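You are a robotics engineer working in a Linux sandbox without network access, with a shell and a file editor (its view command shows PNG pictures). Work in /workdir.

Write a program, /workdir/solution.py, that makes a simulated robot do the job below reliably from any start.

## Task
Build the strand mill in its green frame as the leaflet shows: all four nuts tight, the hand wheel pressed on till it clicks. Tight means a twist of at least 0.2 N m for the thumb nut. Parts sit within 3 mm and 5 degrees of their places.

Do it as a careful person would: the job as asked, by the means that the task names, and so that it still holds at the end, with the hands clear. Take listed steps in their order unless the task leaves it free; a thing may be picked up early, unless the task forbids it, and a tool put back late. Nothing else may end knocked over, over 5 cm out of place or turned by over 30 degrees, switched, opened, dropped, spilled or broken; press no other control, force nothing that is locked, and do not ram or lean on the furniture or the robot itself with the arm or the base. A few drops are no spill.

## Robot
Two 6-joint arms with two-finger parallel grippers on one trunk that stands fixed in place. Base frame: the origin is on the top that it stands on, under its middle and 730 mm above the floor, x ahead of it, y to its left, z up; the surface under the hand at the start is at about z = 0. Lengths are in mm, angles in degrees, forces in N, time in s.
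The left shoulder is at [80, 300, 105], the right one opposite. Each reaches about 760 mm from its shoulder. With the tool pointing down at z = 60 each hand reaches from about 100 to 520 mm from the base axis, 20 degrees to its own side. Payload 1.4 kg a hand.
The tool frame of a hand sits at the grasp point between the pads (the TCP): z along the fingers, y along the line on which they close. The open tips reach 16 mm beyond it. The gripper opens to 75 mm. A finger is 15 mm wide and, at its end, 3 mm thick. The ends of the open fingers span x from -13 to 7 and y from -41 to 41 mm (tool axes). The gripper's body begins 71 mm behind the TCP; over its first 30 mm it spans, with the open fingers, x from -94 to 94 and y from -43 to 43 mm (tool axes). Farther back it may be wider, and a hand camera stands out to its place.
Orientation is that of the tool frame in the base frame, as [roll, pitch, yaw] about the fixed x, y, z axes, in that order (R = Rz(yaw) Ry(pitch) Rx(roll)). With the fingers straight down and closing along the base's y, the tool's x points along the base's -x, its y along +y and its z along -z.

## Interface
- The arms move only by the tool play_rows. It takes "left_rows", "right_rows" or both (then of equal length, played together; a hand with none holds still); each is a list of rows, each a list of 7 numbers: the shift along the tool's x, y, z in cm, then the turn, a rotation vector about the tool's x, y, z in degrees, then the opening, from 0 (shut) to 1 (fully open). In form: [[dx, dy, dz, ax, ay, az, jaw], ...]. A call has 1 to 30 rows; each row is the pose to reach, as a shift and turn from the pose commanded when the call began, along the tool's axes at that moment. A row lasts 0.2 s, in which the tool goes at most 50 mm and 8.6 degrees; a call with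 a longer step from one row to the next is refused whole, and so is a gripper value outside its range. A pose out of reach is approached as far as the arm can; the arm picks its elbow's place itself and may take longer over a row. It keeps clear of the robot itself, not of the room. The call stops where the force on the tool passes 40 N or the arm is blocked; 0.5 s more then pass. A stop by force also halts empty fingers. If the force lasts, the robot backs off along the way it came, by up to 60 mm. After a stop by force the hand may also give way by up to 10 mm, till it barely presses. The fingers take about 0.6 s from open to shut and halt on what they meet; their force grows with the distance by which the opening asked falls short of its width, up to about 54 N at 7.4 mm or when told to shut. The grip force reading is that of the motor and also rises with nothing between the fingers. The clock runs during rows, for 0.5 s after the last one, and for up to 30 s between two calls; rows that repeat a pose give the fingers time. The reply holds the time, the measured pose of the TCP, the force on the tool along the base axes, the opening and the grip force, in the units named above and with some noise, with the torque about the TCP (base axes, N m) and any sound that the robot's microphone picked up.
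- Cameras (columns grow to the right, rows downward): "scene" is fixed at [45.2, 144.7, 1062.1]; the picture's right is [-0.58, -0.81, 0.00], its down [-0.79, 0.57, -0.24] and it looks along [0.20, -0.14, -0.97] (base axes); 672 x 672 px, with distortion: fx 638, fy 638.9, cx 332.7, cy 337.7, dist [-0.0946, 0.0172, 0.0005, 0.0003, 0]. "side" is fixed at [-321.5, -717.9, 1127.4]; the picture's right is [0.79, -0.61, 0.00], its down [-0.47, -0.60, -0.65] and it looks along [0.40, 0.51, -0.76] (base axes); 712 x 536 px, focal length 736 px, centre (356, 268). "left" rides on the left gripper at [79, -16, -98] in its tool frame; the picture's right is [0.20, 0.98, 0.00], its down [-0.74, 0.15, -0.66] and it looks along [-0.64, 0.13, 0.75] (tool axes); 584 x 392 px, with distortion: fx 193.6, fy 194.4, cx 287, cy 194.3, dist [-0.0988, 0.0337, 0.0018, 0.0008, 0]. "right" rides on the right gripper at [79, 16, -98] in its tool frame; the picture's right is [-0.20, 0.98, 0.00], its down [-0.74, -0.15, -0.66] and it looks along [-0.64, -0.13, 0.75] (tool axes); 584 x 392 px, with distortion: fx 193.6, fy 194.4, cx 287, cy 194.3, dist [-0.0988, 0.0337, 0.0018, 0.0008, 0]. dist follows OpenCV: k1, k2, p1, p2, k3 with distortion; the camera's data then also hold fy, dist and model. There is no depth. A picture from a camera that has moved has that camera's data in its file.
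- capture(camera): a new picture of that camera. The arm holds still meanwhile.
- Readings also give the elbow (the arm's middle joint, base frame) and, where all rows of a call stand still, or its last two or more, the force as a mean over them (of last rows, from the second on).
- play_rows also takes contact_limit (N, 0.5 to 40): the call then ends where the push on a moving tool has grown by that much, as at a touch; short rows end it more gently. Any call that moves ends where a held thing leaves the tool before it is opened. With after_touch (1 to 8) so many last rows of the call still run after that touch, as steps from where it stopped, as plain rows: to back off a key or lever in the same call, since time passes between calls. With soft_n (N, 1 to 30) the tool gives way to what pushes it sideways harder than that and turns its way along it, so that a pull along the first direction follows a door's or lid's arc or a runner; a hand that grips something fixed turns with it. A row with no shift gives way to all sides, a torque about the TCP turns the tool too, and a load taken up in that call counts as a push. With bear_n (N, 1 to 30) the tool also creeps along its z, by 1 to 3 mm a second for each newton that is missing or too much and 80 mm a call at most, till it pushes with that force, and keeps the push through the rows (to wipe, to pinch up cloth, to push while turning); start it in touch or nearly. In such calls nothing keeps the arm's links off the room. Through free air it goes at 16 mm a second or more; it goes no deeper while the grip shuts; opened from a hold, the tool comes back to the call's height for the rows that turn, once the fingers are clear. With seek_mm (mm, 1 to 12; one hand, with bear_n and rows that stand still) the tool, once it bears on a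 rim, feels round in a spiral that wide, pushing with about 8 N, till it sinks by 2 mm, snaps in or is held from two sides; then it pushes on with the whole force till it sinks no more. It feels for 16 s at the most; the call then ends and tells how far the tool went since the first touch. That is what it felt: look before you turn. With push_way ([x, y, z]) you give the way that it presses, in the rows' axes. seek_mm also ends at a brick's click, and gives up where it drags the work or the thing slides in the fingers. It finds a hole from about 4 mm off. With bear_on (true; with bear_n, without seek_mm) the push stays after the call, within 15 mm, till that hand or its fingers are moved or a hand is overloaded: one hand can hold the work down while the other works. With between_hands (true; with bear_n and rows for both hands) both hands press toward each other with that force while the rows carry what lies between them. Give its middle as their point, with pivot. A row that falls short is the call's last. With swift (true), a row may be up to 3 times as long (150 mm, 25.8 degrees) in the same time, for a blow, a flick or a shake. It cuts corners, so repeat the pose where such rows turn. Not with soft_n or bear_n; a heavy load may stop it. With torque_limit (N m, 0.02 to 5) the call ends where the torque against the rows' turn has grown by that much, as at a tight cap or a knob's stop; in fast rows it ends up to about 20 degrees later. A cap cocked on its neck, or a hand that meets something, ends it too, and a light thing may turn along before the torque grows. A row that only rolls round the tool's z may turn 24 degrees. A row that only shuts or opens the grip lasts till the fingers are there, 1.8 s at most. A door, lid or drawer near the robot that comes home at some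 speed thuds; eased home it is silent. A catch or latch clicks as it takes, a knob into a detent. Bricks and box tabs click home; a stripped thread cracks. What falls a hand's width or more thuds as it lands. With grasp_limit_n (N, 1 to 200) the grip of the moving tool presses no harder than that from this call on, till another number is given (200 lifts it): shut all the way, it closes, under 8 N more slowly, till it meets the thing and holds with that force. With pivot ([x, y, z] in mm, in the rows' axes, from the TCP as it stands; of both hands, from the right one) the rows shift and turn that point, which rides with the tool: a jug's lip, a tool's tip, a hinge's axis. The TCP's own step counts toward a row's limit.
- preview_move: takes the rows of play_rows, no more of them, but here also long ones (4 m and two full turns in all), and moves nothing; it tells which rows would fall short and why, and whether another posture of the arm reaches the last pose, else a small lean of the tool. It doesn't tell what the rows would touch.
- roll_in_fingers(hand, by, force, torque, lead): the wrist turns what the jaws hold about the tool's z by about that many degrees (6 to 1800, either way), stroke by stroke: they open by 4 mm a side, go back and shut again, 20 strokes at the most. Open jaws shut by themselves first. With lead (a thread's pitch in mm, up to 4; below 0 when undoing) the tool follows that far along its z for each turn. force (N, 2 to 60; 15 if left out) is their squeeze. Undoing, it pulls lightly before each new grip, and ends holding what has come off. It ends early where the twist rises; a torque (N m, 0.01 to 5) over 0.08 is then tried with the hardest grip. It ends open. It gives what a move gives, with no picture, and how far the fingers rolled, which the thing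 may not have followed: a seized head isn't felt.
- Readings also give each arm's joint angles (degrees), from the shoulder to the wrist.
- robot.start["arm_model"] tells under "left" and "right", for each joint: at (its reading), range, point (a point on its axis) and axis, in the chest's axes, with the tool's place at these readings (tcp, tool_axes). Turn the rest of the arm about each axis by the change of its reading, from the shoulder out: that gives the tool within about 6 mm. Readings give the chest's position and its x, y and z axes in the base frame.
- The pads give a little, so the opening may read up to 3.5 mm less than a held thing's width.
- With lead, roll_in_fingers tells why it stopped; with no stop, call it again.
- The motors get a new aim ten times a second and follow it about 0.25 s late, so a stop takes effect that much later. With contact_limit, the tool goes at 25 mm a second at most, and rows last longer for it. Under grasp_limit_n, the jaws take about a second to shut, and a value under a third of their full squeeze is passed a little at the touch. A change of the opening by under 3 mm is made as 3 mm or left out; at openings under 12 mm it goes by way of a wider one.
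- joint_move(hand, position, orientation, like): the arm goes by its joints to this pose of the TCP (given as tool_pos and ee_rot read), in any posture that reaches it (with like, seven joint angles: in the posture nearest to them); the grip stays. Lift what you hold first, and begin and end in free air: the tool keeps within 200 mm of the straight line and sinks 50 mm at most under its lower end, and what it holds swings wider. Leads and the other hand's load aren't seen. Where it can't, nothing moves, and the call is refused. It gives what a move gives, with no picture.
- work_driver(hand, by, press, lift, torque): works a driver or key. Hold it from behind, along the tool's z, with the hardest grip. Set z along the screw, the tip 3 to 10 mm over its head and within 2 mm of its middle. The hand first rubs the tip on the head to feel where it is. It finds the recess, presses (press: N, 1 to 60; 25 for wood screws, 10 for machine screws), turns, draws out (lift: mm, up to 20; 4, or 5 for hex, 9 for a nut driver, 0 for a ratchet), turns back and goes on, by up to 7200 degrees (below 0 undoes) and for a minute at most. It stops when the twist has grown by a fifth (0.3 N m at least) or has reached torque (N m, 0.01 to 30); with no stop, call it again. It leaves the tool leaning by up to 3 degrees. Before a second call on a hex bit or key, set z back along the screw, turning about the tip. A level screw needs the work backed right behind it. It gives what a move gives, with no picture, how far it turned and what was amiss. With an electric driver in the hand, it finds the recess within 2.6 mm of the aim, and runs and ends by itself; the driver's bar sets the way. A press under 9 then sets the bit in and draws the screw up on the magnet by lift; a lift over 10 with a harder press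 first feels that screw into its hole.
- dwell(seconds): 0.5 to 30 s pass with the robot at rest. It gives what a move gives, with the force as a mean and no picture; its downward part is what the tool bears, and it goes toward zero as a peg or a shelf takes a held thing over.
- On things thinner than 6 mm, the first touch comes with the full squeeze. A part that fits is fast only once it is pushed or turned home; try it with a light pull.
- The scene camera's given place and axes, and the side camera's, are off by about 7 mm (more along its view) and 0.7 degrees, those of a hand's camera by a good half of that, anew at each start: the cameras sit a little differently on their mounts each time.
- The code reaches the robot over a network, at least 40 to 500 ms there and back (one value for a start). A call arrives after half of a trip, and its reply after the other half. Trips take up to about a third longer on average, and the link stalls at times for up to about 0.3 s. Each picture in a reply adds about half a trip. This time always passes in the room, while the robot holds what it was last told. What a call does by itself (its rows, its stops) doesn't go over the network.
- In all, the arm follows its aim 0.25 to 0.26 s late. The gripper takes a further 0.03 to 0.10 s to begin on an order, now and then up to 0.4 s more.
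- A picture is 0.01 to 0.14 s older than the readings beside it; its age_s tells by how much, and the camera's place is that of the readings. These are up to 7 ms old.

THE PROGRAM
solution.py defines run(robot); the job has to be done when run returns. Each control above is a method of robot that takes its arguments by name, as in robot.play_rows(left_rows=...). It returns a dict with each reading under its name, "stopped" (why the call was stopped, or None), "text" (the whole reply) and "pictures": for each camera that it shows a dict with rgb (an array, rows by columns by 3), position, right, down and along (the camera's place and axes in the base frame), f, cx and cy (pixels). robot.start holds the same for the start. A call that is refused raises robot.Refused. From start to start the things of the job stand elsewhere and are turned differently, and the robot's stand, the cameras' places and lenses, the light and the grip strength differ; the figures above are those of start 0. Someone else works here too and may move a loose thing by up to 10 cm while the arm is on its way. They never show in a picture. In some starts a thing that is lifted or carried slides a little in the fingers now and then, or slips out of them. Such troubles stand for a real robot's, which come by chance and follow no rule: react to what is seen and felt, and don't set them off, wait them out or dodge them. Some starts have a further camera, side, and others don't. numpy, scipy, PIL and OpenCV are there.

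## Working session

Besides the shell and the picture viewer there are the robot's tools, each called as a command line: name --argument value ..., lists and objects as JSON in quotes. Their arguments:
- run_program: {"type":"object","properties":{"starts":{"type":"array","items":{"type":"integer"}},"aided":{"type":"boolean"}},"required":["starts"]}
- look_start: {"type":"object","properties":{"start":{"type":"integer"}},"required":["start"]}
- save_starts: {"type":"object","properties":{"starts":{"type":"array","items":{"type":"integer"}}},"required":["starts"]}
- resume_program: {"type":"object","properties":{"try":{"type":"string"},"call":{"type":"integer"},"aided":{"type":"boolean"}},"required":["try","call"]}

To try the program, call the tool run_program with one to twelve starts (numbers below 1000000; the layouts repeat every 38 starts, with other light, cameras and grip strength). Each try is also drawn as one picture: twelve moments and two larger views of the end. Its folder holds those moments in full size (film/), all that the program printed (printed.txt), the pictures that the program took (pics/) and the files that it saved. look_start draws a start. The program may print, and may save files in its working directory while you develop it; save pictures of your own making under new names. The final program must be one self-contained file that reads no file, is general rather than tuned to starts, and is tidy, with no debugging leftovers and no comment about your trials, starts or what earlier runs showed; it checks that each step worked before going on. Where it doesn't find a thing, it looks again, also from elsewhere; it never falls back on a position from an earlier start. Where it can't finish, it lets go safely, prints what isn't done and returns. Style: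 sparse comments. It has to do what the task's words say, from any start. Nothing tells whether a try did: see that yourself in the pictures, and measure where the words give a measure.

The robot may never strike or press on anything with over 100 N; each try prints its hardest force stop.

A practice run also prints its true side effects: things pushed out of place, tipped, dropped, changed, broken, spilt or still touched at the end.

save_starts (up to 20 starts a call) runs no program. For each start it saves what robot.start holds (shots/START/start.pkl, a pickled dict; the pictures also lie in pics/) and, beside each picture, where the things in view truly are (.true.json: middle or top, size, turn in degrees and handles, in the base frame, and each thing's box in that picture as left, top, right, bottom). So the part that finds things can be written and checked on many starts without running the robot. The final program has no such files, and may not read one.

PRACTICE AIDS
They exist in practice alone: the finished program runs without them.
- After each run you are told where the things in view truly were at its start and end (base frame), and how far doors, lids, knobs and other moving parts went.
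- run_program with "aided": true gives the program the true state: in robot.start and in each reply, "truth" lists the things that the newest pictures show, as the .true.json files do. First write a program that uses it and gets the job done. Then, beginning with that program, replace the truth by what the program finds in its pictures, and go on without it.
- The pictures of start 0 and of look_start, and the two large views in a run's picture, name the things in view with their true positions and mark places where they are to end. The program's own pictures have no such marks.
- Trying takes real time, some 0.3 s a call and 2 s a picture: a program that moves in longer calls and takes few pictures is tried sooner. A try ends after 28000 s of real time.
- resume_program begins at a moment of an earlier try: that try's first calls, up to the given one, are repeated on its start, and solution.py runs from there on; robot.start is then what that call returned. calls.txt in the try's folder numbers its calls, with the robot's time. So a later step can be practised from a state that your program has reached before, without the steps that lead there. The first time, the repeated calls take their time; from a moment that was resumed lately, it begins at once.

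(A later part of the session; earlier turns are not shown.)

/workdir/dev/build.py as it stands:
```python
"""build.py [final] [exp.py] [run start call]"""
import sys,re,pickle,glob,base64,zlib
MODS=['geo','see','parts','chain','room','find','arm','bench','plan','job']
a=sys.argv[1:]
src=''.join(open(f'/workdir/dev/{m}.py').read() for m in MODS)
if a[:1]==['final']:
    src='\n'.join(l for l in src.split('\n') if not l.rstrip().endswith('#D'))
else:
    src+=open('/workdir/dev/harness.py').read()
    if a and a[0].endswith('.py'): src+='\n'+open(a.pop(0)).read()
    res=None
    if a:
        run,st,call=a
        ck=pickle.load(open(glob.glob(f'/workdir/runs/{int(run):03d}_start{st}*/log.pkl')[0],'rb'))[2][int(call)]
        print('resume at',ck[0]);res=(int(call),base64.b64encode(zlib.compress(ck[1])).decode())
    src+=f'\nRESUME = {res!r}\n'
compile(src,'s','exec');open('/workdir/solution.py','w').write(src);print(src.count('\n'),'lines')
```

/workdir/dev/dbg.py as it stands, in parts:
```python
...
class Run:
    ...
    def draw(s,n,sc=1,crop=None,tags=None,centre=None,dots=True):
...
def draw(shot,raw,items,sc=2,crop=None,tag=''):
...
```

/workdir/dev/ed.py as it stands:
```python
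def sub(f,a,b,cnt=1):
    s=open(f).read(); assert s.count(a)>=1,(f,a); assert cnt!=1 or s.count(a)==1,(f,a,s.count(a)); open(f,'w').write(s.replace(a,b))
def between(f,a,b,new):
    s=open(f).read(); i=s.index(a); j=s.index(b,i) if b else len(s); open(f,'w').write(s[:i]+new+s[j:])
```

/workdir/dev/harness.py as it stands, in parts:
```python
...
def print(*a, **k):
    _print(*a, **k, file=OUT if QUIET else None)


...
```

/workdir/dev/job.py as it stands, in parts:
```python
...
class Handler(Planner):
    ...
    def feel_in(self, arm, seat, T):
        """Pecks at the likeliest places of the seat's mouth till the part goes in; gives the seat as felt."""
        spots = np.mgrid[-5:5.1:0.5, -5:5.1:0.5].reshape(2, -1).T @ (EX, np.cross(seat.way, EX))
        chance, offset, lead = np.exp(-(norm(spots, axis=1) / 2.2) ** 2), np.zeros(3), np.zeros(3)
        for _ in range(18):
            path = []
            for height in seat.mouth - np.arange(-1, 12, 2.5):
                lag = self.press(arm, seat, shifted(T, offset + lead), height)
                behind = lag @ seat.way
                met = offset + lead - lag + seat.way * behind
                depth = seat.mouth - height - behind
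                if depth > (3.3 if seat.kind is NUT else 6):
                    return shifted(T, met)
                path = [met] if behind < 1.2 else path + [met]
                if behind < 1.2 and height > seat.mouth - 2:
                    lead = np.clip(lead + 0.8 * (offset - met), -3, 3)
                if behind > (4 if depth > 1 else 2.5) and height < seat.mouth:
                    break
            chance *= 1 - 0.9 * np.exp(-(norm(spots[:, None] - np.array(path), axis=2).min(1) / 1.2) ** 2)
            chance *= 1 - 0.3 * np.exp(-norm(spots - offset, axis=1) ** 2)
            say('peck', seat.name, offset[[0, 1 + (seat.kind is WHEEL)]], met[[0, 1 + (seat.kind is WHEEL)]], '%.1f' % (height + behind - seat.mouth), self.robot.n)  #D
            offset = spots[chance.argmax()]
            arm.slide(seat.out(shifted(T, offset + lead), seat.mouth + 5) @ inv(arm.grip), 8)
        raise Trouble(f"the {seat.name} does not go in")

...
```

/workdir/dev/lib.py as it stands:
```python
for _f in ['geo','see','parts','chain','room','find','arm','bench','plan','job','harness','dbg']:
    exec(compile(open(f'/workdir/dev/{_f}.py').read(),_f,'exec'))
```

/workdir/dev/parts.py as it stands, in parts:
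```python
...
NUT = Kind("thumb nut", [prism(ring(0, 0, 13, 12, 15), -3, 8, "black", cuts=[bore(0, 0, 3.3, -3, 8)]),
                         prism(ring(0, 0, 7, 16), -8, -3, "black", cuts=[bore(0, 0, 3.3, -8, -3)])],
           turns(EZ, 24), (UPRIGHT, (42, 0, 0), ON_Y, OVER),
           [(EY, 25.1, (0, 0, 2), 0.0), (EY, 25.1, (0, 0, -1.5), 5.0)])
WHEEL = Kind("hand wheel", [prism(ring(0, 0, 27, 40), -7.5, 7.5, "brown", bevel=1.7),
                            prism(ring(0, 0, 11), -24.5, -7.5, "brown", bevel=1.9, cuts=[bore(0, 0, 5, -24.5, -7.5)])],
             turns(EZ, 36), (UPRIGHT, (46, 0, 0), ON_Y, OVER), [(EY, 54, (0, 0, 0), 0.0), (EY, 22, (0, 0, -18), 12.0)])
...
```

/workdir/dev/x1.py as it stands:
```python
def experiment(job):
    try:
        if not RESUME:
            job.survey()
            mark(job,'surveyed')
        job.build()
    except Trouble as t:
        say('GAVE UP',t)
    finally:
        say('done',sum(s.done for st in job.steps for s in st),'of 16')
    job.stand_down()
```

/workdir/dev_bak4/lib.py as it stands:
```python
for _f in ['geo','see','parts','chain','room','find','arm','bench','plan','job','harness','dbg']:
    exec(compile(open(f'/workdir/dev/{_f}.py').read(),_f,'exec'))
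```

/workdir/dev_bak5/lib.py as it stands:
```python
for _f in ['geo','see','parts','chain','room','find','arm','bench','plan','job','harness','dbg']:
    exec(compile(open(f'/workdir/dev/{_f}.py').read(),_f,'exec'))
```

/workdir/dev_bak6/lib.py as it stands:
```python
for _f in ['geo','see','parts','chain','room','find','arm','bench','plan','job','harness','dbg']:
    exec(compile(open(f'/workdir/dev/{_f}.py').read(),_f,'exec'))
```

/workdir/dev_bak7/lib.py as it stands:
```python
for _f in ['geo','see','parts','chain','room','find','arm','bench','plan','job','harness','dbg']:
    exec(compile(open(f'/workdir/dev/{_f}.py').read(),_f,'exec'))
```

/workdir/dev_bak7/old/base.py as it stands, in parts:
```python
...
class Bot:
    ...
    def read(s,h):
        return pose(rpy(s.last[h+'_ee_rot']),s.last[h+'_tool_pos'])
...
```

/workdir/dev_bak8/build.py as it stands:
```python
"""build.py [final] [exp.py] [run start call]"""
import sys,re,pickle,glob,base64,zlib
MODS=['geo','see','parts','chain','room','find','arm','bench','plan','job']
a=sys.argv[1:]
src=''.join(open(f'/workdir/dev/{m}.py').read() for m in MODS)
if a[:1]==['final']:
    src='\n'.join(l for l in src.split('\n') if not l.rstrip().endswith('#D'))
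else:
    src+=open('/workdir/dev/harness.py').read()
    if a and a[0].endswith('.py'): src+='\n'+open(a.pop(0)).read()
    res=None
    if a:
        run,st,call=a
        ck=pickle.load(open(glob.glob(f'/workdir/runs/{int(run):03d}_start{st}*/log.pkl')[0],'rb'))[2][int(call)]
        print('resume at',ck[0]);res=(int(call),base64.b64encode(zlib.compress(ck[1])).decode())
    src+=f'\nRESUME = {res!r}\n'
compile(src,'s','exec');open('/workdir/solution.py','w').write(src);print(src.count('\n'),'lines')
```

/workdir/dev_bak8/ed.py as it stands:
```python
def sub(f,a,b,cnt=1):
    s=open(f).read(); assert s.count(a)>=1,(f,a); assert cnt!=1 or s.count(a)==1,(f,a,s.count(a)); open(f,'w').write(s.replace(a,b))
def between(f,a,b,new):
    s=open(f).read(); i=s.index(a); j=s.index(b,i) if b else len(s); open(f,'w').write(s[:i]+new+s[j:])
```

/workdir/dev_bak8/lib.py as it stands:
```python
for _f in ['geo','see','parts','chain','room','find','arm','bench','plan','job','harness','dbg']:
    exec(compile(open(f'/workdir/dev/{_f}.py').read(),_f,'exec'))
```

```bash
cd /workdir/dev; cat > e8.py <<'EOF'
from ed import *
sub('job.py','''if depth > (3.3 if seat.kind is NUT else 6):''','''if depth > {NUT: 3.3, WHEEL: 7.5}.get(seat.kind, 6):''')
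EOF
python3 e8.py; python3 build.py x1.py
```

```text
2556 lines
```

run_program --starts '[163,164,165,166,170,172,175,176]' --aided true

```text
start 163: the program ran to its end; ended at 1836 s after 960 calls; force stops 0; side effects: none; picture: runs/046_start163/film.png
truly, at the start (base frame, mm): brass bearing block middle [232.0, -184.0, 13.0], turned 44.0 degrees; black spacer block middle [117.0, -112.0, 16.0], turned -171.0 degrees; brass bearing block middle [289.0, 90.0, 13.0], turned -114.0 degrees; brass bearing block middle [427.0, -12.0, 13.0], turned -71.0 degrees; black spacer block middle [220.0, -80.0, 16.0], turned 89.0 degrees; brass bearing block middle [370.0, 158.0, 13.0], turned -89.0 degrees; steel roller middle [253.0, 234.0, 25.0], turned 0.0 degrees; red rubber roller middle [317.0, 245.0, 25.0], turned 0.0 degrees; clamp bar middle [365.0, -246.0, 18.0], turned -90.0 degrees; clamp bar middle [365.0, -304.0, 18.0], turned -90.0 degrees; blue strand guide middle [335.0, -410.0, 46.0], turned -90.0 degrees; thumb nut middle [425.0, -56.0, 8.0], turned -170.0 degrees; thumb nut middle [259.0, 31.0, 8.0], turned 178.0 degrees; thumb nut middle [446.0, -109.0, 8.0], turned 65.0 degrees; thumb nut middle [152.0, -47.0, 8.0], turned -166.0 degrees; wooden hand wheel middle [103.0, -484.0, 16.0], turned -5.0 degrees
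truly, at the end (base frame, mm): brass bearing block middle [335.0, -135.0, 58.0], turned 90.0 degrees; black spacer block middle [335.0, -45.0, 87.0], turned -90.0 degrees; brass bearing block middle [335.0, -135.0, 115.0], turned -90.0 degrees; brass bearing block middle [335.0, -45.0, 58.0], turned 90.0 degrees; black spacer block middle [335.0, -135.0, 87.0], turned 90.0 degrees; brass bearing block middle [335.0, -45.0, 115.0], turned -90.0 degrees; steel roller middle [335.0, -99.0, 71.0], turned -180.0 degrees; red rubber roller middle [335.0, -90.0, 102.0], turned 180.0 degrees; clamp bar middle [334.0, -45.0, 132.0], turned -90.0 degrees; clamp bar middle [334.0, -134.0, 132.0], turned -90.0 degrees; blue strand guide middle [276.0, -90.0, 57.0], turned 90.0 degrees; thumb nut middle [309.0, -135.0, 144.0], turned 58.0 degrees; thumb nut middle [361.0, -45.0, 144.0], turned 123.0 degrees; thumb nut middle [361.0, -135.0, 144.0], turned -23.0 degrees; thumb nut middle [309.0, -45.0, 144.0], turned 126.0 degrees; wooden hand wheel middle [335.0, -169.0, 71.0], turned -180.0 degrees
set down brass block [-211.48  134.16] -3 95
peck right clamp bar [0. 0.] [-0.17 -1.16] -0.7 369
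peck back right thumb nut [0. 0.] [-0.18  0.  ] 1.0 437
peck back right thumb nut [1.5 0. ] [2.39 0.09] 0.2 441
peck front left thumb nut [0. 0.] [ 0.98 -0.09] 0.3 668
!sound 923 snap
peck strand guide [0. 0.] [1.99 0.4 ] -1.8 949
done 16 of 16
calls 960 cpu 59

start 164: the program ran to its end; ended at 2780 s after 1439 calls; force stops 2, the hardest at 46 N; side effects: none; picture: runs/046_start164/film.png
truly, at the start (base frame, mm): brass bearing block middle [450.0, 261.0, 13.0], turned -97.0 degrees; black spacer block middle [276.0, -158.0, 16.0], turned 140.0 degrees; brass bearing block middle [400.0, 168.0, 13.0], turned -55.0 degrees; brass bearing block middle [214.0, 13.0, 13.0], turned -28.0 degrees; black spacer block middle [171.0, 4.0, 16.0], turned -8.0 degrees; brass bearing block middle [351.0, 211.0, 13.0], turned -108.0 degrees; steel roller middle [253.0, 334.0, 25.0], turned 0.0 degrees; red rubber roller middle [317.0, 345.0, 25.0], turned 0.0 degrees; clamp bar middle [365.0, -146.0, 18.0], turned -90.0 degrees; clamp bar middle [365.0, -204.0, 18.0], turned -90.0 degrees; blue strand guide middle [335.0, -310.0, 46.0], turned -90.0 degrees; thumb nut middle [176.0, -238.0, 8.0], turned 28.0 degrees; thumb nut middle [236.0, -346.0, 8.0], turned -138.0 degrees; thumb nut middle [115.0, -48.0, 8.0], turned -3.0 degrees; thumb nut middle [424.0, -66.0, 8.0], turned 53.0 degrees; wooden hand wheel middle [400.0, -407.0, 16.0], turned -84.0 degrees
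truly, at the end (base frame, mm): brass bearing block middle [335.0, 55.0, 58.0], turned -90.0 degrees; black spacer block middle [335.0, 55.0, 87.0], turned 90.0 degrees; brass bearing block middle [335.0, -35.0, 115.0], turned 90.0 degrees; brass bearing block middle [335.0, -35.0, 58.0], turned -90.0 degrees; black spacer block middle [335.0, -35.0, 87.0], turned -90.0 degrees; brass bearing block middle [335.0, 55.0, 115.0], turned -90.0 degrees; steel roller middle [335.0, 1.0, 71.0], turned -180.0 degrees; red rubber roller middle [335.0, 10.0, 102.0], turned -180.0 degrees; clamp bar middle [336.0, 55.0, 132.0], turned -91.0 degrees; clamp bar middle [334.0, -34.0, 132.0], turned -90.0 degrees; blue strand guide middle [276.0, 10.0, 57.0], turned 90.0 degrees; thumb nut middle [309.0, 55.0, 144.0], turned -178.0 degrees; thumb nut middle [309.0, -35.0, 144.0], turned 137.0 degrees; thumb nut middle [361.0, -35.0, 144.0], turned -87.0 degrees; thumb nut middle [361.0, 55.0, 144.0], turned 95.0 degrees; wooden hand wheel middle [336.0, -69.0, 71.0], turned -180.0 degrees
set down brass block [-183.16   46.72] -5 277
!stopped 331 stopped in row 7 (right hand): the held thing left the tool; the commanded pose is now the measured 
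!sound 331 thud
TROUBLE 331 the right arm stopped in row 7 (right hand): the held thing left the tool; the commanded p
forget clamp bar [  28.47 -131.82  170.44] 331
part clamp bar [  72.68 -200.8     4.  ] 91 1.0 0.55 0.75 334
part clamp bar [  27.76 -135.31    9.  ] 95 0.0 0.58 0.46 349
TROUBLE 386 there is no way to take a clamp bar
slid clamp bar 409 [-0.09  0.03  0.89  0.04 -0.16 -0.07]
set down clamp bar [-183.16   46.72] -3 420
TROUBLE 493 there is no way to take a clamp bar
TROUBLE 519 there is no way to take a clamp bar
pushed clamp bar right [ 0. 18.  0.] [-18.02  -2.28  -3.53   0.01  -5.2    0.91] [  4.7 -17.   20.5] 558
TROUBLE 604 there is no way to take a clamp bar
pushed clamp bar right [-18.   0.   0.] [-19.36   1.64   0.2    0.01  -4.72   0.21] [8.3 2.5 6.1] 655
TROUBLE 701 there is no way to take a clamp bar
pushed clamp bar left [18.  0.  0.] [ 6.07  1.87 -6.14  0.07  1.2   1.45] [-9.1  4.2  7.1] 752
TROUBLE 799 there is no way to take a clamp bar
!stopped 829 stopped in row 2 (right hand): the force on the tool passed its limit at 40 N (the readings are from
TROUBLE 829 the right arm stopped in row 2 (right hand): the force on the tool passed its limit at 40 
!stopped 839 stopped in row 2 (right hand): the force on the tool passed its limit at 46 N (the readings are from
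TROUBLE 839 the right arm stopped in row 2 (right hand): the force on the tool passed its limit at 46 
TROUBLE 875 there is no way to take a clamp bar
slid clamp bar 892 [ 7.22  0.38 -7.86  0.38 -4.33  0.33]
!sound 1405 snap
done 16 of 16
calls 1439 cpu 701

start 165: the program ran to its end; ended at 1809 s after 1071 calls; force stops 0; side effects: none; picture: runs/046_start165/film.png
truly, at the start (base frame, mm): brass bearing block middle [98.0, 13.0, 13.0], turned 17.0 degrees; black spacer block middle [447.0, 378.0, 16.0], turned -157.0 degrees; brass bearing block middle [244.0, 148.0, 13.0], turned -123.0 degrees; brass bearing block middle [323.0, 110.0, 13.0], turned -79.0 degrees; black spacer block middle [372.0, 105.0, 16.0], turned -122.0 degrees; brass bearing block middle [450.0, 34.0, 13.0], turned -88.0 degrees; steel roller middle [253.0, 284.0, 25.0], turned 0.0 degrees; red rubber roller middle [317.0, 295.0, 25.0], turned 0.0 degrees; clamp bar middle [365.0, -196.0, 18.0], turned -90.0 degrees; clamp bar middle [365.0, -254.0, 18.0], turned -90.0 degrees; blue strand guide middle [335.0, -360.0, 46.0], turned -90.0 degrees; thumb nut middle [169.0, -57.0, 8.0], turned -1.0 degrees; thumb nut middle [420.0, -80.0, 8.0], turned -72.0 degrees; thumb nut middle [201.0, -299.0, 8.0], turned 4.0 degrees; thumb nut middle [439.0, -279.0, 8.0], turned -68.0 degrees; wooden hand wheel middle [483.0, -392.0, 16.0], turned 172.0 degrees
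truly, at the end (base frame, mm): brass bearing block middle [335.0, 5.0, 58.0], turned -90.0 degrees; black spacer block middle [335.0, -85.0, 87.0], turned -90.0 degrees; brass bearing block middle [335.0, 5.0, 115.0], turned -90.0 degrees; brass bearing block middle [335.0, -85.0, 58.0], turned -90.0 degrees; black spacer block middle [335.0, 5.0, 87.0], turned -90.0 degrees; brass bearing block middle [335.0, -85.0, 115.0], turned -90.0 degrees; steel roller middle [335.0, -49.0, 71.0], turned 180.0 degrees; red rubber roller middle [335.0, -39.0, 102.0], turned 180.0 degrees; clamp bar middle [335.0, 4.0, 132.0], turned -90.0 degrees; clamp bar middle [335.0, -86.0, 132.0], turned -90.0 degrees; blue strand guide middle [276.0, -40.0, 57.0], turned 90.0 degrees; thumb nut middle [309.0, -85.0, 144.0], turned -49.0 degrees; thumb nut middle [309.0, 5.0, 144.0], turned 124.0 degrees; thumb nut middle [361.0, 5.0, 144.0], turned 65.0 degrees; thumb nut middle [361.0, -85.0, 144.0], turned -125.0 degrees; wooden hand wheel middle [334.0, -119.0, 71.0], turned 180.0 degrees
set down brass block [-149.46  124.63] -3 309
peck back right thumb nut [0. 0.] [-0.37 -0.79] -0.3 626
peck back right thumb nut [0.5 1. ] [1.45 1.15] -0.6 630
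peck back left thumb nut [0. 0.] [ 0.68 -1.23] -0.8 793
peck back left thumb nut [1.5 0.5] [2.27 0.83] 1.3 796
!sound 1033 snap
done 16 of 16
calls 1071 cpu 64

start 166: the program ran to its end; ended at 1675 s after 915 calls; force stops 0; side effects: none; picture: runs/046_start166/film.png
truly, at the start (base frame, mm): brass bearing block middle [45.0, 103.0, 13.0], turned 121.0 degrees; black spacer block middle [158.0, 207.0, 16.0], turned 20.0 degrees; brass bearing block middle [352.0, 229.0, 13.0], turned -120.0 degrees; brass bearing block middle [208.0, 238.0, 13.0], turned -53.0 degrees; black spacer block middle [294.0, 316.0, 16.0], turned -38.0 degrees; brass bearing block middle [363.0, 277.0, 13.0], turned -91.0 degrees; steel roller middle [253.0, 434.0, 25.0], turned 0.0 degrees; red rubber roller middle [317.0, 445.0, 25.0], turned 0.0 degrees; clamp bar middle [365.0, -46.0, 18.0], turned -90.0 degrees; clamp bar middle [365.0, -104.0, 18.0], turned -90.0 degrees; blue strand guide middle [335.0, -210.0, 46.0], turned -90.0 degrees; thumb nut middle [209.0, 110.0, 8.0], turned -1.0 degrees; thumb nut middle [444.0, 103.0, 8.0], turned -55.0 degrees; thumb nut middle [217.0, 5.0, 8.0], turned 133.0 degrees; thumb nut middle [444.0, 32.0, 8.0], turned 98.0 degrees; wooden hand wheel middle [136.0, -170.0, 16.0], turned 3.0 degrees
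truly, at the end (base frame, mm): brass bearing block middle [335.0, 65.0, 58.0], turned -90.0 degrees; black spacer block middle [335.0, 65.0, 87.0], turned -90.0 degrees; brass bearing block middle [335.0, 65.0, 115.0], turned -90.0 degrees; brass bearing block middle [335.0, 155.0, 58.0], turned -90.0 degrees; black spacer block middle [335.0, 155.0, 87.0], turned -90.0 degrees; brass bearing block middle [335.0, 155.0, 115.0], turned -90.0 degrees; steel roller middle [335.0, 101.0, 71.0], turned 0.0 degrees; red rubber roller middle [335.0, 109.0, 102.0], turned 180.0 degrees; clamp bar middle [334.0, 156.0, 132.0], turned -90.0 degrees; clamp bar middle [335.0, 65.0, 132.0], turned -90.0 degrees; blue strand guide middle [277.0, 110.0, 57.0], turned -90.0 degrees; thumb nut middle [309.0, 155.0, 144.0], turned -49.0 degrees; thumb nut middle [309.0, 65.0, 144.0], turned -149.0 degrees; thumb nut middle [361.0, 155.0, 144.0], turned 168.0 degrees; thumb nut middle [361.0, 65.0, 144.0], turned 23.0 degrees; wooden hand wheel middle [335.0, 31.0, 71.0], turned 0.0 degrees
set down steel roller [ 73.78 252.83] -5 121
doubt left spacer block 0.59 n8 [ 0.01 -0.14 -0.64] 195
rocked right spacer block 3 20 3.4 237
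peck upper right brass block [0. 0.] [0.84 0.03] -4.5 338
peck right clamp bar [0. 0.] [0.29 0.33] 1.2 399
!sound 883 snap
done 16 of 16
calls 915 cpu 59

start 170: the program ran to its end; ended at 1777 s after 933 calls; force stops 0; side effects: none; picture: runs/046_start170/film.png
truly, at the start (base frame, mm): brass bearing block middle [302.0, 180.0, 13.0], turned -5.0 degrees; black spacer block middle [144.0, -33.0, 16.0], turned -70.0 degrees; brass bearing block middle [392.0, 155.0, 13.0], turned -76.0 degrees; brass bearing block middle [397.0, 272.0, 13.0], turned 38.0 degrees; black spacer block middle [423.0, -78.0, 16.0], turned -107.0 degrees; brass bearing block middle [355.0, 206.0, 13.0], turned -84.0 degrees; steel roller middle [253.0, 334.0, 25.0], turned 0.0 degrees; red rubber roller middle [317.0, 345.0, 25.0], turned 0.0 degrees; clamp bar middle [365.0, -146.0, 18.0], turned -90.0 degrees; clamp bar middle [365.0, -204.0, 18.0], turned -90.0 degrees; blue strand guide middle [335.0, -310.0, 46.0], turned -90.0 degrees; thumb nut middle [406.0, -277.0, 8.0], turned 47.0 degrees; thumb nut middle [234.0, -203.0, 8.0], turned 161.0 degrees; thumb nut middle [284.0, -446.0, 8.0], turned 173.0 degrees; thumb nut middle [217.0, 132.0, 8.0], turned 113.0 degrees; wooden hand wheel middle [265.0, -131.0, 16.0], turned 145.0 degrees
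truly, at the end (base frame, mm): brass bearing block middle [335.0, 55.0, 58.0], turned 90.0 degrees; black spacer block middle [335.0, 55.0, 87.0], turned 90.0 degrees; brass bearing block middle [335.0, -35.0, 115.0], turned -90.0 degrees; brass bearing block middle [335.0, -35.0, 58.0], turned 90.0 degrees; black spacer block middle [335.0, -35.0, 87.0], turned -90.0 degrees; brass bearing block middle [335.0, 55.0, 115.0], turned -90.0 degrees; steel roller middle [335.0, 1.0, 71.0], turned 0.0 degrees; red rubber roller middle [335.0, 10.0, 102.0], turned 180.0 degrees; clamp bar middle [335.0, 54.0, 132.0], turned -90.0 degrees; clamp bar middle [336.0, -35.0, 132.0], turned -90.0 degrees; blue strand guide middle [277.0, 10.0, 57.0], turned -90.0 degrees; thumb nut middle [361.0, -35.0, 144.0], turned -61.0 degrees; thumb nut middle [361.0, 55.0, 144.0], turned -147.0 degrees; thumb nut middle [309.0, -35.0, 144.0], turned 134.0 degrees; thumb nut middle [309.0, 55.0, 144.0], turned -173.0 degrees; wooden hand wheel middle [336.0, -69.0, 71.0], turned -180.0 degrees
set down spacer block [-185.04 -126.35] -5 210
doubt back right thumb nut 0.22 n18 [0.19 0.01 0.03] 786
!sound 897 snap
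done 16 of 16
calls 933 cpu 53

start 172: the program ran to its end; ended at 1671 s after 1015 calls; force stops 0; side effects: none; picture: runs/046_start172/film.png
truly, at the start (base frame, mm): brass bearing block middle [413.0, -63.0, 13.0], turned -86.0 degrees; black spacer block middle [273.0, 134.0, 16.0], turned 152.0 degrees; brass bearing block middle [327.0, 52.0, 13.0], turned -72.0 degrees; brass bearing block middle [441.0, -9.0, 13.0], turned 55.0 degrees; black spacer block middle [411.0, 155.0, 16.0], turned 101.0 degrees; brass bearing block middle [329.0, 139.0, 13.0], turned -114.0 degrees; steel roller middle [253.0, 234.0, 25.0], turned 0.0 degrees; red rubber roller middle [317.0, 245.0, 25.0], turned 0.0 degrees; clamp bar middle [365.0, -246.0, 18.0], turned -90.0 degrees; clamp bar middle [365.0, -304.0, 18.0], turned -90.0 degrees; blue strand guide middle [335.0, -410.0, 46.0], turned -90.0 degrees; thumb nut middle [220.0, -288.0, 8.0], turned -124.0 degrees; thumb nut middle [500.0, -395.0, 8.0], turned 113.0 degrees; thumb nut middle [451.0, -154.0, 8.0], turned 89.0 degrees; thumb nut middle [206.0, -174.0, 8.0], turned 9.0 degrees; wooden hand wheel middle [203.0, -415.0, 16.0], turned -24.0 degrees
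truly, at the end (base frame, mm): brass bearing block middle [335.0, -45.0, 58.0], turned 90.0 degrees; black spacer block middle [335.0, -135.0, 87.0], turned 90.0 degrees; brass bearing block middle [335.0, -135.0, 115.0], turned -91.0 degrees; brass bearing block middle [335.0, -135.0, 58.0], turned 90.0 degrees; black spacer block middle [335.0, -45.0, 87.0], turned 90.0 degrees; brass bearing block middle [335.0, -45.0, 115.0], turned -90.0 degrees; steel roller middle [335.0, -99.0, 71.0], turned -180.0 degrees; red rubber roller middle [335.0, -90.0, 102.0], turned 180.0 degrees; clamp bar middle [335.0, -45.0, 132.0], turned -90.0 degrees; clamp bar middle [335.0, -135.0, 132.0], turned -90.0 degrees; blue strand guide middle [276.0, -90.0, 57.0], turned 90.0 degrees; thumb nut middle [309.0, -45.0, 144.0], turned -95.0 degrees; thumb nut middle [361.0, -135.0, 144.0], turned 127.0 degrees; thumb nut middle [309.0, -135.0, 144.0], turned 11.0 degrees; thumb nut middle [361.0, -45.0, 144.0], turned -56.0 degrees; wooden hand wheel middle [336.0, -169.0, 71.0], turned 0.0 degrees
slid brass block 107 [-1.41 -0.01 -2.33 -1.14  0.69  1.13]
set down brass block [-191.65   74.36] -3 117
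!sound 981 snap
done 16 of 16
calls 1015 cpu 67

start 175: the program ran to its end; ended at 1980 s after 972 calls; force stops 0; side effects: none; picture: runs/046_start175/film.png
truly, at the start (base frame, mm): brass bearing block middle [429.0, 11.0, 13.0], turned -47.0 degrees; black spacer block middle [398.0, 372.0, 16.0], turned 68.0 degrees; brass bearing block middle [250.0, 209.0, 13.0], turned -59.0 degrees; brass bearing block middle [251.0, 275.0, 13.0], turned -115.0 degrees; black spacer block middle [425.0, 163.0, 16.0], turned 115.0 degrees; brass bearing block middle [361.0, 257.0, 13.0], turned -119.0 degrees; steel roller middle [253.0, 434.0, 25.0], turned 0.0 degrees; red rubber roller middle [317.0, 445.0, 25.0], turned 0.0 degrees; clamp bar middle [365.0, -46.0, 18.0], turned -90.0 degrees; clamp bar middle [365.0, -104.0, 18.0], turned -90.0 degrees; blue strand guide middle [335.0, -210.0, 46.0], turned -90.0 degrees; thumb nut middle [231.0, -62.0, 8.0], turned -44.0 degrees; thumb nut middle [450.0, 85.0, 8.0], turned 72.0 degrees; thumb nut middle [197.0, 96.0, 8.0], turned -120.0 degrees; thumb nut middle [87.0, -49.0, 8.0], turned -140.0 degrees; wooden hand wheel middle [142.0, -202.0, 16.0], turned -122.0 degrees
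truly, at the end (base frame, mm): brass bearing block middle [335.0, 155.0, 58.0], turned -90.0 degrees; black spacer block middle [335.0, 155.0, 87.0], turned 90.0 degrees; brass bearing block middle [335.0, 65.0, 115.0], turned -90.0 degrees; brass bearing block middle [335.0, 65.0, 58.0], turned -90.0 degrees; black spacer block middle [335.0, 65.0, 87.0], turned -91.0 degrees; brass bearing block middle [335.0, 155.0, 115.0], turned -90.0 degrees; steel roller middle [335.0, 101.0, 71.0], turned 0.0 degrees; red rubber roller middle [335.0, 110.0, 102.0], turned 180.0 degrees; clamp bar middle [335.0, 155.0, 132.0], turned -91.0 degrees; clamp bar middle [334.0, 65.0, 132.0], turned -90.0 degrees; blue strand guide middle [277.0, 110.0, 57.0], turned -90.0 degrees; thumb nut middle [309.0, 65.0, 144.0], turned -99.0 degrees; thumb nut middle [361.0, 155.0, 144.0], turned -26.0 degrees; thumb nut middle [309.0, 155.0, 144.0], turned -169.0 degrees; thumb nut middle [361.0, 65.0, 144.0], turned -72.0 degrees; wooden hand wheel middle [334.0, 31.0, 71.0], turned 0.0 degrees
doubt lower left brass block 0.26 n9 [-0.11  0.97 -0.83] 63
set down steel roller [-86.16 197.99] -5 148
doubt left spacer block 0.25 n7 [ 0.03 -0.42 -0.38] 216
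set down spacer block [-163.2  -101.49] -3 240
peck back right thumb nut [0. 0.] [0.37 0.19] 0.1 780
peck hand wheel [0. 0.] [-0.28  0.1 ] -6.4 902
peck hand wheel [ 1. -1.] [ 1.01 -1.38] -6.5 909
!sound 929 snap
peck strand guide [0. 0.] [-0.8   0.12] -0.4 961
done 16 of 16
calls 972 cpu 65

start 176: the program ran to its end; ended at 1823 s after 1010 calls; force stops 0; side effects: none; picture: runs/046_start176/film.png
truly, at the start (base frame, mm): brass bearing block middle [423.0, 180.0, 13.0], turned 98.0 degrees; black spacer block middle [182.0, 83.0, 16.0], turned 158.0 degrees; brass bearing block middle [296.0, 152.0, 13.0], turned -96.0 degrees; brass bearing block middle [447.0, 339.0, 13.0], turned 18.0 degrees; black spacer block middle [447.0, 114.0, 16.0], turned 84.0 degrees; brass bearing block middle [257.0, 226.0, 13.0], turned -59.0 degrees; steel roller middle [253.0, 334.0, 25.0], turned 0.0 degrees; red rubber roller middle [317.0, 345.0, 25.0], turned 0.0 degrees; clamp bar middle [365.0, -146.0, 18.0], turned -90.0 degrees; clamp bar middle [365.0, -204.0, 18.0], turned -90.0 degrees; blue strand guide middle [335.0, -310.0, 46.0], turned -90.0 degrees; thumb nut middle [450.0, -19.0, 8.0], turned -88.0 degrees; thumb nut middle [237.0, -157.0, 8.0], turned -36.0 degrees; thumb nut middle [228.0, -339.0, 8.0], turned -42.0 degrees; thumb nut middle [332.0, -432.0, 8.0], turned -87.0 degrees; wooden hand wheel middle [144.0, -144.0, 16.0], turned -176.0 degrees
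truly, at the end (base frame, mm): brass bearing block middle [335.0, 55.0, 58.0], turned 90.0 degrees; black spacer block middle [335.0, -35.0, 87.0], turned 90.0 degrees; brass bearing block middle [335.0, 55.0, 115.0], turned -90.0 degrees; brass bearing block middle [335.0, -35.0, 58.0], turned -90.0 degrees; black spacer block middle [335.0, 55.0, 87.0], turned 90.0 degrees; brass bearing block middle [335.0, -35.0, 115.0], turned -90.0 degrees; steel roller middle [335.0, 1.0, 71.0], turned 0.0 degrees; red rubber roller middle [335.0, 11.0, 102.0], turned 180.0 degrees; clamp bar middle [335.0, 55.0, 132.0], turned -90.0 degrees; clamp bar middle [336.0, -35.0, 132.0], turned -89.0 degrees; blue strand guide middle [277.0, 10.0, 57.0], turned -90.0 degrees; thumb nut middle [361.0, 55.0, 144.0], turned -47.0 degrees; thumb nut middle [309.0, 55.0, 144.0], turned 13.0 degrees; thumb nut middle [361.0, -35.0, 144.0], turned -119.0 degrees; thumb nut middle [309.0, -35.0, 144.0], turned -121.0 degrees; wooden hand wheel middle [335.0, -69.0, 71.0], turned 0.0 degrees
!stopped 82 stopped in row 4 (left hand): the held thing left the tool; the commanded pose is now the measured o
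TROUBLE 82 the left arm stopped in row 4 (left hand): the held thing left the tool; the commanded pos
forget brass block [133.6  256.38 101.19] 82
part brass block [134.66 342.01  13.  ] -48 -1.0 0.59 0.68 85
set down brass block [-187.45  -27.8 ] -1 114
set down brass block [-108.57   -2.42] -3 146
!sound 976 snap
done 16 of 16
calls 1010 cpu 75
```

```bash
cd /workdir/dev; awk '/TROUBLE 331/{f=1} /slid clamp bar 892/{f=0} f' ../runs/046_start164/out.txt | grep -v "review\|spot\|^#\|press\|hover\|frame\|grip\|holder" | cut -c1-190 | head -70; python3 - <<'EOF'
exec(open('/workdir/dev/lib.py').read())
R=Run(46,164)
last=None
for n in sorted(R.log):
    if not 325<n<900: continue
    t=[(x['centre'],x['yaw'],x['tilt']) for x in R.log[n][2].get('truth') or [] if 'clamp' in x['name']]
    for x in t:
        if last is None: last=set()
        k=str(x)
        if k not in last: last.add(k);print(n,x)
EOF
grep -n "RACK\|^BAR" parts.py | cut -c1-200
```

```text
>> TROUBLE 331 the right arm stopped in row 7 (right hand): the held thing left the tool; the commanded p
>> forget clamp bar [  28.47 -131.82  170.44] 331
>> part clamp bar [  72.68 -200.8     4.  ] 91 1.0 0.55 0.75 334
  recognise 336 [('clamp', '0.50/59', '1.0'), ('clamp*', '0.50/52', '1.0'), ('clamp', '0.49/34', '1.0')]
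  recognise 338 [('clamp', '0.50/59 0.38/33', '1.0'), ('clamp*', '0.38/21 0.44/37', '1.0'), ('clamp', '0.49/34 0.39/21', '1.0')]
  locate clamp bar 0.20 a0.37 n23 s1.3 True 338 [0.41 1.2  2.14] [-0.15  0.09  0.14 -0.02  0.01  0.03]
plan clamp bar [  28.7  -157.09   18.  ] right right clamp bar 7 6.0
  locate clamp bar 0.03 a0.46 n5 s0.4 False 345 [ 0.26  0.77 -0.25] [ 0.  0.  0. -0.  0.  0.]
  locate clamp bar 0.06 a0.44 n8 s1.0 False 347 [-0.44 -1.87 -0.96] [-0.  0.  0. -0.  0. -0.]
  locate clamp bar 0.02 a0.27 n2 s0.8 False 349 [ 1.21 -1.23  0.19] [-0.  0.  0. -0.  0.  0.]
forget clamp bar [  28.92 -156.73   18.  ] 349
>> part clamp bar [  27.76 -135.31    9.  ] 95 0.0 0.58 0.46 349
  recognise 351 [('clamp', '0.53/30', '0.0'), ('clamp*', '0.47/21', '1.0'), ('clamp', '0.37/16', '0.0')]
  recognise 353 [('clamp', '0.29/21 0.32/28', '1.0'), ('clamp', '0.42/19 0.54/30', '0.0'), ('clamp', '0.41/19 0.53/30', '0.0')]
  recognise 355 [('clamp', '0.28/11 0.55/31 0.42/19', '0.0'), ('clamp', '0.42/19 0.54/30 0.26/9', '0.0'), ('clamp', '0.26/10 0.54/30 0.42/19', '0.0')]
  locate clamp bar 0.25 a0.51 n29 s1.5 True 355 [0.9 0.  0. ] [-0.21  0.01  0.04 -0.03 -0.05  0.04]
>> TROUBLE 386 there is no way to take a clamp bar
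  recognise 388 [('clamp', '0.50/68', '1.0'), ('clamp', '0.49/61', '1.0'), ('clamp', '0.40/26', '0.0')]
  recognise 390 [('clamp', '0.45/54 0.49/68', '1.0'), ('clamp', '0.50/68 0.45/54', '1.0'), ('clamp', '0.49/61 0.44/48', '1.0')]
  locate clamp bar 0.44 a0.80 n67 s0.3 True 390 [-0.15 -0.12  0.  ] [-0.01  0.   -0.14 -0.   -0.03  0.  ]
  recognise 392 [('clamp', '0.44/43', '0.0'), ('clamp', '0.44/24', '0.0'), ('clamp*', '0.43/19', '1.0')]
  recognise 394 [('clamp', '0.44/43 0.49/42', '0.0'), ('clamp', '0.48/42 0.42/40', '0.0'), ('clamp', '0.48/23 0.44/24', '0.0')]
  locate clamp bar 0.42 a0.60 n43 s0.5 True 394 [-0.44  0.    0.  ] [ 0.    0.03  0.15  0.02 -0.01 -0.01]
plan clamp bar [  72.87 -201.81    4.  ] right None 47 0.0
  locate clamp bar 0.57 a0.80 n107 s0.3 True 399 [-1.61  1.53 -0.02] [-0.06 -0.06  0.13 -0.    0.01 -0.  ]
  locate clamp bar 0.51 a0.72 n103 s0.5 True 401 [ 0.08 -0.11  0.22] [-0.03 -0.02  0.25 -0.03 -0.01 -0.01]
  locate clamp bar 0.61 a0.77 n135 s0.7 True 406 [-0.91 -0.5  -0.26] [-0.16  0.18 -0.12 -0.05  0.03 -0.  ]
  gap 17.7 18 58.1
>> slid clamp bar 409 [-0.09  0.03  0.89  0.04 -0.16 -0.07]
>> set down clamp bar [-183.16   46.72] -3 420
plan clamp bar [-183.16   46.72    4.  ] right right clamp bar 12 6.0
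  recognise 446 [('clamp', '0.41/50', '1.0'), ('clamp', '0.41/45', '1.0')]
  locate clamp bar 0.42 a0.68 n67 s0.7 True 446 [-1.16 -0.23 -0.13] [-0.18  0.04  0.07 -0.01  0.01  0.  ]
plan clamp bar [-182.53   47.69    4.  ] right right clamp bar 12 6.0
  locate clamp bar 0.47 a0.82 n83 s0.7 True 448 [-0.04  0.19 -0.38] [-0.12  0.02 -0.34 -0.02  0.01  0.  ]
  locate clamp bar 0.45 a0.76 n83 s0.6 True 451 [0.24 0.19 0.11] [-0.03 -0.02 -0.22 -0.01  0.05  0.  ]
  locate clamp bar 0.40 a0.58 n78 s2.1 True 453 [ 0.85 -0.47 -0.07] [-0.06  0.13 -0.86 -0.01  0.06 -0.01]
  gap 16.8 18 58.4
right clamp bar right felt [-0.09  0.14  0.  ] 467
  check right clamp bar 0.66 a0.73 n81 [ 0.13  0.12 -1.15] 471
>> TROUBLE 493 there is no way to take a clamp bar
  recognise 495 [('clamp', '0.60/65', '0.0'), ('clamp', '0.61/35', '0.0'), ('clamp*', '0.29/15', '1.0')]
  recognise 497 [('clamp', '0.43/36 0.60/65', '0.0'), ('clamp', '0.60/65 0.33/25', '0.0'), ('clamp', '0.44/20 0.60/35', '0.0')]
  locate clamp bar 0.44 a0.79 n44 s0.3 True 497 [-0.4  0.   0. ] [-0.05  0.    0.01  0.02 -0.01 -0.01]
>> TROUBLE 519 there is no way to take a clamp bar
  recognise 521 [('clamp', '0.60/65', '0.0'), ('clamp*', '0.76/54', '0.8'), ('clamp', '0.60/35', '0.0')]
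  recognise 523 [('clamp', '0.42/35 0.60/65', '0.0'), ('clamp*', '0.76/54 0.61/40', '0.8'), ('clamp', '0.60/65 0.34/25', '0.0')]
  locate clamp bar 0.42 a0.72 n44 s0.3 True 523 [0.19 0.   0.  ] [ 0.06  0.    0.07  0.03  0.   -0.01]
nudge 22.142760236895853 inf
  locate clamp bar 0.24 a0.65 n33 s1.8 True 553 [ 2.52  0.   -0.  ] [-0.29  0.54 -0.65 -0.1   0.13 -0.02]
  locate clamp bar 0.24 a0.60 n39 s0.9 True 556 [ 0.51  0.   -0.  ] [ 0.11  0.12 -0.41 -0.06  0.11 -0.04]
>> pushed clamp bar right [ 0. 18.  0.] [-18.02  -2.28  -3.53   0.01  -5.2    0.91] [  4.7 -17.   20.5] 558
  recognise 562 [('clamp', '0.37/34', '0.0'), ('clamp', '0.44/23', '1.0'), ('clamp', '0.37/19', '0.0')]
  recognise 564 [('clamp', '0.52/59 0.43/27', '1.0'), ('clamp', '0.37/34 0.37/42', '0.0'), ('clamp', '0.44/23 0.51/49', '1.0')]
  locate clamp bar 0.52 a0.74 n82 s0.6 True 564 [ 1.   -0.09  0.19] [-0.01 -0.1  -0.1  -0.02  0.    0.  ]
nudge inf inf
>> TROUBLE 604 there is no way to take a clamp bar
  recognise 606 [('clamp', '0.39/24', '1.0'), ('clamp*', '0.32/17', '1.0'), ('clamp', '0.27/10', '0.0')]
  recognise 608 [('clamp', '0.52/62 0.41/26', '1.0'), ('clamp', '0.39/24 0.52/63', '1.0'), ('clamp*', '0.54/58 0.46/28', '1.0')]
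  locate clamp bar 0.50 a0.70 n69 s0.4 True 608 [ 0.61 -0.05  0.24] [-0.01 -0.06 -0.02 -0.01  0.01  0.  ]
nudge 26.298191496888258 inf
  locate clamp bar 0.42 a0.68 n70 s1.3 True 650 [-2.12  0.71  0.38] [-0.15  0.3   0.13 -0.05 -0.02  0.01]
  locate clamp bar 0.38 a0.70 n69 s0.6 True 653 [-0.27 -0.45  0.5 ] [ 0.02  0.07  0.2  -0.03 -0.    0.  ]
>> pushed clamp bar right [-18.   0.   0.] [-19.36   1.64   0.2    0.01  -4.72   0.21] [8.3 2.5 6.1] 655
  recognise 659 [('clamp*', '0.49/23', '1.0'), ('clamp', '0.26/19', '1.0'), ('clamp', '0.26/13', '1.0')]
  recognise 661 [('clamp*', '0.63/86 0.53/44', '1.0'), ('clamp*', '0.61/72 0.54/34', '1.0'), ('clamp', '0.57/64 0.47/30', '1.0')]
  locate clamp bar 0.45 a0.56 n62 s4.2 True 661 [ 0.08 -1.68 -1.41] [ 0.17 -0.06 -0.02  0.02  0.07 -0.  ]
>> TROUBLE 701 there is no way to take a clamp bar
  recognise 703 [('clamp*', '0.60/88', '0.9'), ('clamp', '0.59/72', '1.0'), ('clamp*', '0.58/49', '1.0')]
  recognise 705 [('clamp', '0.59/72 0.50/36', '1.0'), ('clamp', '0.48/35 0.59/72', '1.0'), ('clamp*', '0.60/88 0.37/18', '0.9')]
326 ([365.0, -146.0, 18.0], -90.0, 0)
326 ([365.0, -204.0, 18.0], -90.0, 0)
329 ([365.0, -204.0, 47.0], -90.0, 0)
331 ([361.0, -124.0, 13.0], 6.0, 37)
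331 ([408.0, -191.0, 4.0], 1.0, 0)
408 ([409.0, -190.0, 30.0], 2.0, 4)
410 ([151.0, 60.0, 34.0], 1.0, 4)
412 ([151.0, 59.0, 11.0], 1.0, 4)
413 ([151.0, 57.0, 10.0], 0.0, 4)
414 ([152.0, 57.0, 10.0], 0.0, 4)
415 ([153.0, 59.0, 11.0], 0.0, 4)
416 ([153.0, 58.0, 9.0], 0.0, 4)
417 ([153.0, 58.0, 8.0], 0.0, 4)
418 ([153.0, 58.0, 5.0], 0.0, 4)
421 ([152.0, 57.0, 4.0], 0.0, 0)
454 ([150.0, 58.0, 4.0], 0.0, 0)
455 ([150.0, 57.0, 33.0], 0.0, 0)
457 ([332.0, -33.0, 163.0], -89.0, 1)
458 ([333.0, -34.0, 163.0], -89.0, 1)
459 ([334.0, -34.0, 166.0], -90.0, 0)
461 ([334.0, -36.0, 157.0], -90.0, 1)
462 ([335.0, -36.0, 157.0], -90.0, 0)
464 ([335.0, -36.0, 153.0], -90.0, 1)
465 ([334.0, -35.0, 151.0], -90.0, 0)
466 ([335.0, -34.0, 148.0], -90.0, 0)
467 ([334.0, -35.0, 145.0], -90.0, 0)
468 ([334.0, -35.0, 139.0], -90.0, 0)
469 ([334.0, -35.0, 133.0], -91.0, 0)
559 ([362.0, -115.0, 7.0], 7.0, 5)
656 ([361.0, -115.0, 7.0], 6.0, 5)
752 ([368.0, -116.0, 7.0], -1.0, 5)
829 ([368.0, -116.0, 7.0], -3.0, 5)
830 ([334.0, -34.0, 133.0], -90.0, 0)
832 ([336.0, -35.0, 133.0], -91.0, 0)
836 ([335.0, -34.0, 133.0], -90.0, 0)
890 ([369.0, -113.0, 7.0], -6.0, 5)
891 ([368.0, -111.0, 36.0], -5.0, 5)
893 ([329.0, 60.0, 160.0], -89.0, 2)
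895 ([332.0, 58.0, 164.0], -90.0, 1)
896 ([332.0, 58.0, 165.0], -90.0, 1)
897 ([333.0, 57.0, 165.0], -90.0, 1)
899 ([334.0, 55.0, 157.0], -90.0, 1)
45:RACK = [box(pm(29), pm(52), (0, 4.6), "wood")] + [box((s * 12, s * 18), pm(50), (4.6, 14), "wood") for s in (-1, 1)]
106:BAR = Kind("clamp bar", [box(pm(38), pm(9), pm(4), "steel", bevel=0.5,
```

```bash
cd /workdir/dev; python3 - <<'EOF'
exec(open('/workdir/dev/lib.py').read())
R=Run(46,164)
ims=[R.draw(n,2,(520,390),dots=True) for n in (497,523,564,608,661,705)]
cv2.imwrite('/workdir/m1.png',np.vstack([np.hstack(ims[:3]),np.hstack(ims[3:])]))
EOF
awk '/TROUBLE 701/{f=1} /slid clamp bar 892/{f=0} f' ../runs/046_start164/out.txt | grep -v "review\|spot\|^#\|press\|hover\|frame\|grip\|holder" | cut -c1-170 | tail -n +4| head -40
```

```text
  locate clamp bar 0.50 a0.82 n48 s0.2 True 705 [ 0.12 -0.01  0.05] [ 0.04 -0.01  0.06  0.01 -0.   -0.  ]
nudge 27.596767593882383 inf
  locate clamp bar 0.42 a0.53 n41 s2.2 True 747 [ 0.97 -2.29  2.65] [ 0.71 -0.11  0.4  -0.06  0.05  0.13]
  locate clamp bar 0.40 a0.59 n35 s2.0 True 750 [ 0.66 -1.08  3.04] [ 0.39 -0.08  0.32 -0.05  0.05  0.13]
>> pushed clamp bar left [18.  0.  0.] [ 6.07  1.87 -6.14  0.07  1.2   1.45] [-9.1  4.2  7.1] 752
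  recognise 757 [('clamp*', '0.42/32', '1.0'), ('clamp', '0.45/25', '0.0'), ('clamp', '0.31/20', '1.0')]
  recognise 759 [('clamp*', '0.71/100 0.38/46', '1.0'), ('clamp*', '0.42/32 0.71/69', '1.0'), ('clamp', '0.45/25 0.48/28', '0.0')]
  locate clamp bar 0.72 a0.82 n112 s0.2 True 759 [-0.02 -0.03 -0.04] [ 0.01  0.   -0.    0.    0.    0.  ]
>> TROUBLE 799 there is no way to take a clamp bar
  recognise 801 [('clamp*', '0.41/36', '1.0'), ('clamp*', '0.36/28', '1.0'), ('clamp', '0.35/16', '0.0')]
  recognise 803 [('clamp*', '0.36/28 0.60/71', '1.0'), ('clamp*', '0.61/92 0.32/0', '0.9'), ('clamp', '0.53/50 0.38/19', '1.0')]
  locate clamp bar 0.61 a0.74 n105 s1.6 True 803 [-0.01 -0.2   0.03] [ 0.02 -0.    0.    0.    0.02  0.01]
plan clamp bar [  33.79 -126.97    7.34] right None 55 0.0
  locate clamp bar 0.55 a0.81 n92 s1.0 True 823 [ 2.07 -0.51  0.51] [ 0.01  0.   -0.   -0.   -0.01  0.  ]
  locate clamp bar 0.49 a0.76 n82 s1.2 True 826 [ 2.13  0.19 -0.25] [ 0.22  0.03 -0.08 -0.    0.01  0.  ]
>> !stopped 829 stopped in row 2 (right hand): the force on the tool passed its limit at 40 N (the readings are from
>> TROUBLE 829 the right arm stopped in row 2 (right hand): the force on the tool passed its limit at 40 
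  recognise 833 [('clamp*', '0.62/93', '1.0'), ('clamp', '0.54/59', '1.0'), ('clamp*', '0.60/28', '0.9')]
  recognise 835 [('clamp*', '0.62/93 0.49/56', '1.0'), ('clamp*', '0.40/38 0.62/92', '1.0'), ('clamp', '0.54/59 0.36/22', '1.0')]
  locate clamp bar 0.39 a0.73 n37 s0.7 True 835 [ 0.09  0.04 -0.17] [ 0.01 -0.01 -0.    0.01 -0.   -0.01]
plan clamp bar [  32.82 -125.13    8.78] right left clamp bar 22 0.0
  locate clamp bar 0.58 a0.75 n85 s1.1 True 837 [ 3.92 -0.26  0.52] [-0.   -0.   -0.02 -0.01  0.    0.  ]
>> !stopped 839 stopped in row 2 (right hand): the force on the tool passed its limit at 46 N (the readings are from
>> TROUBLE 839 the right arm stopped in row 2 (right hand): the force on the tool passed its limit at 46 
  recognise 842 [('clamp*', '0.43/58', '1.0'), ('clamp', '0.55/58', '1.0'), ('clamp*', '0.52/16', '1.0')]
  recognise 844 [('clamp*', '0.43/58 0.40/34', '1.0'), ('clamp*', '0.44/38 0.65/52', '1.0'), ('clamp', '0.55/58 0.34/17', '1.0')]
  locate clamp bar 0.54 a0.82 n24 s0.7 True 844 [-0.68 -0.04  0.07] [-0.06  0.05  0.02 -0.   -0.    0.  ]
>> TROUBLE 875 there is no way to take a clamp bar
  recognise 877 [('clamp*', '0.61/91', '0.9'), ('clamp', '0.53/52', '1.0'), ('clamp*', '0.62/30', '0.9')]
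  recognise 879 [('clamp*', '0.39/41 0.61/93', '1.0'), ('clamp*', '0.61/91 0.29/16', '0.9'), ('clamp', '0.53/52 0.39/21', '1.0')]
  locate clamp bar 0.46 a0.80 n67 s2.0 True 879 [-3.01  0.59  0.17] [-0.25 -0.02  0.1   0.01 -0.04 -0.01]
plan clamp bar [  32.65 -126.52   10.92] right left clamp bar 29 0.0
  locate clamp bar 0.52 a0.72 n98 s1.4 True 882 [ 8.11 -0.54 -0.14] [ 0.    0.01 -0.04  0.01  0.   -0.01]
  locate clamp bar 0.43 a0.70 n73 s2.6 True 884 [ 4.72  0.03 -0.35] [ 0.49  0.05 -0.42  0.02  0.   -0.01]
  locate clamp bar 0.56 a0.79 n70 s0.5 True 889 [-0.11  0.48 -0.36] [-0.04 -0.08  0.02  0.   -0.   -0.01]
  gap 17.0 18 57.6
```

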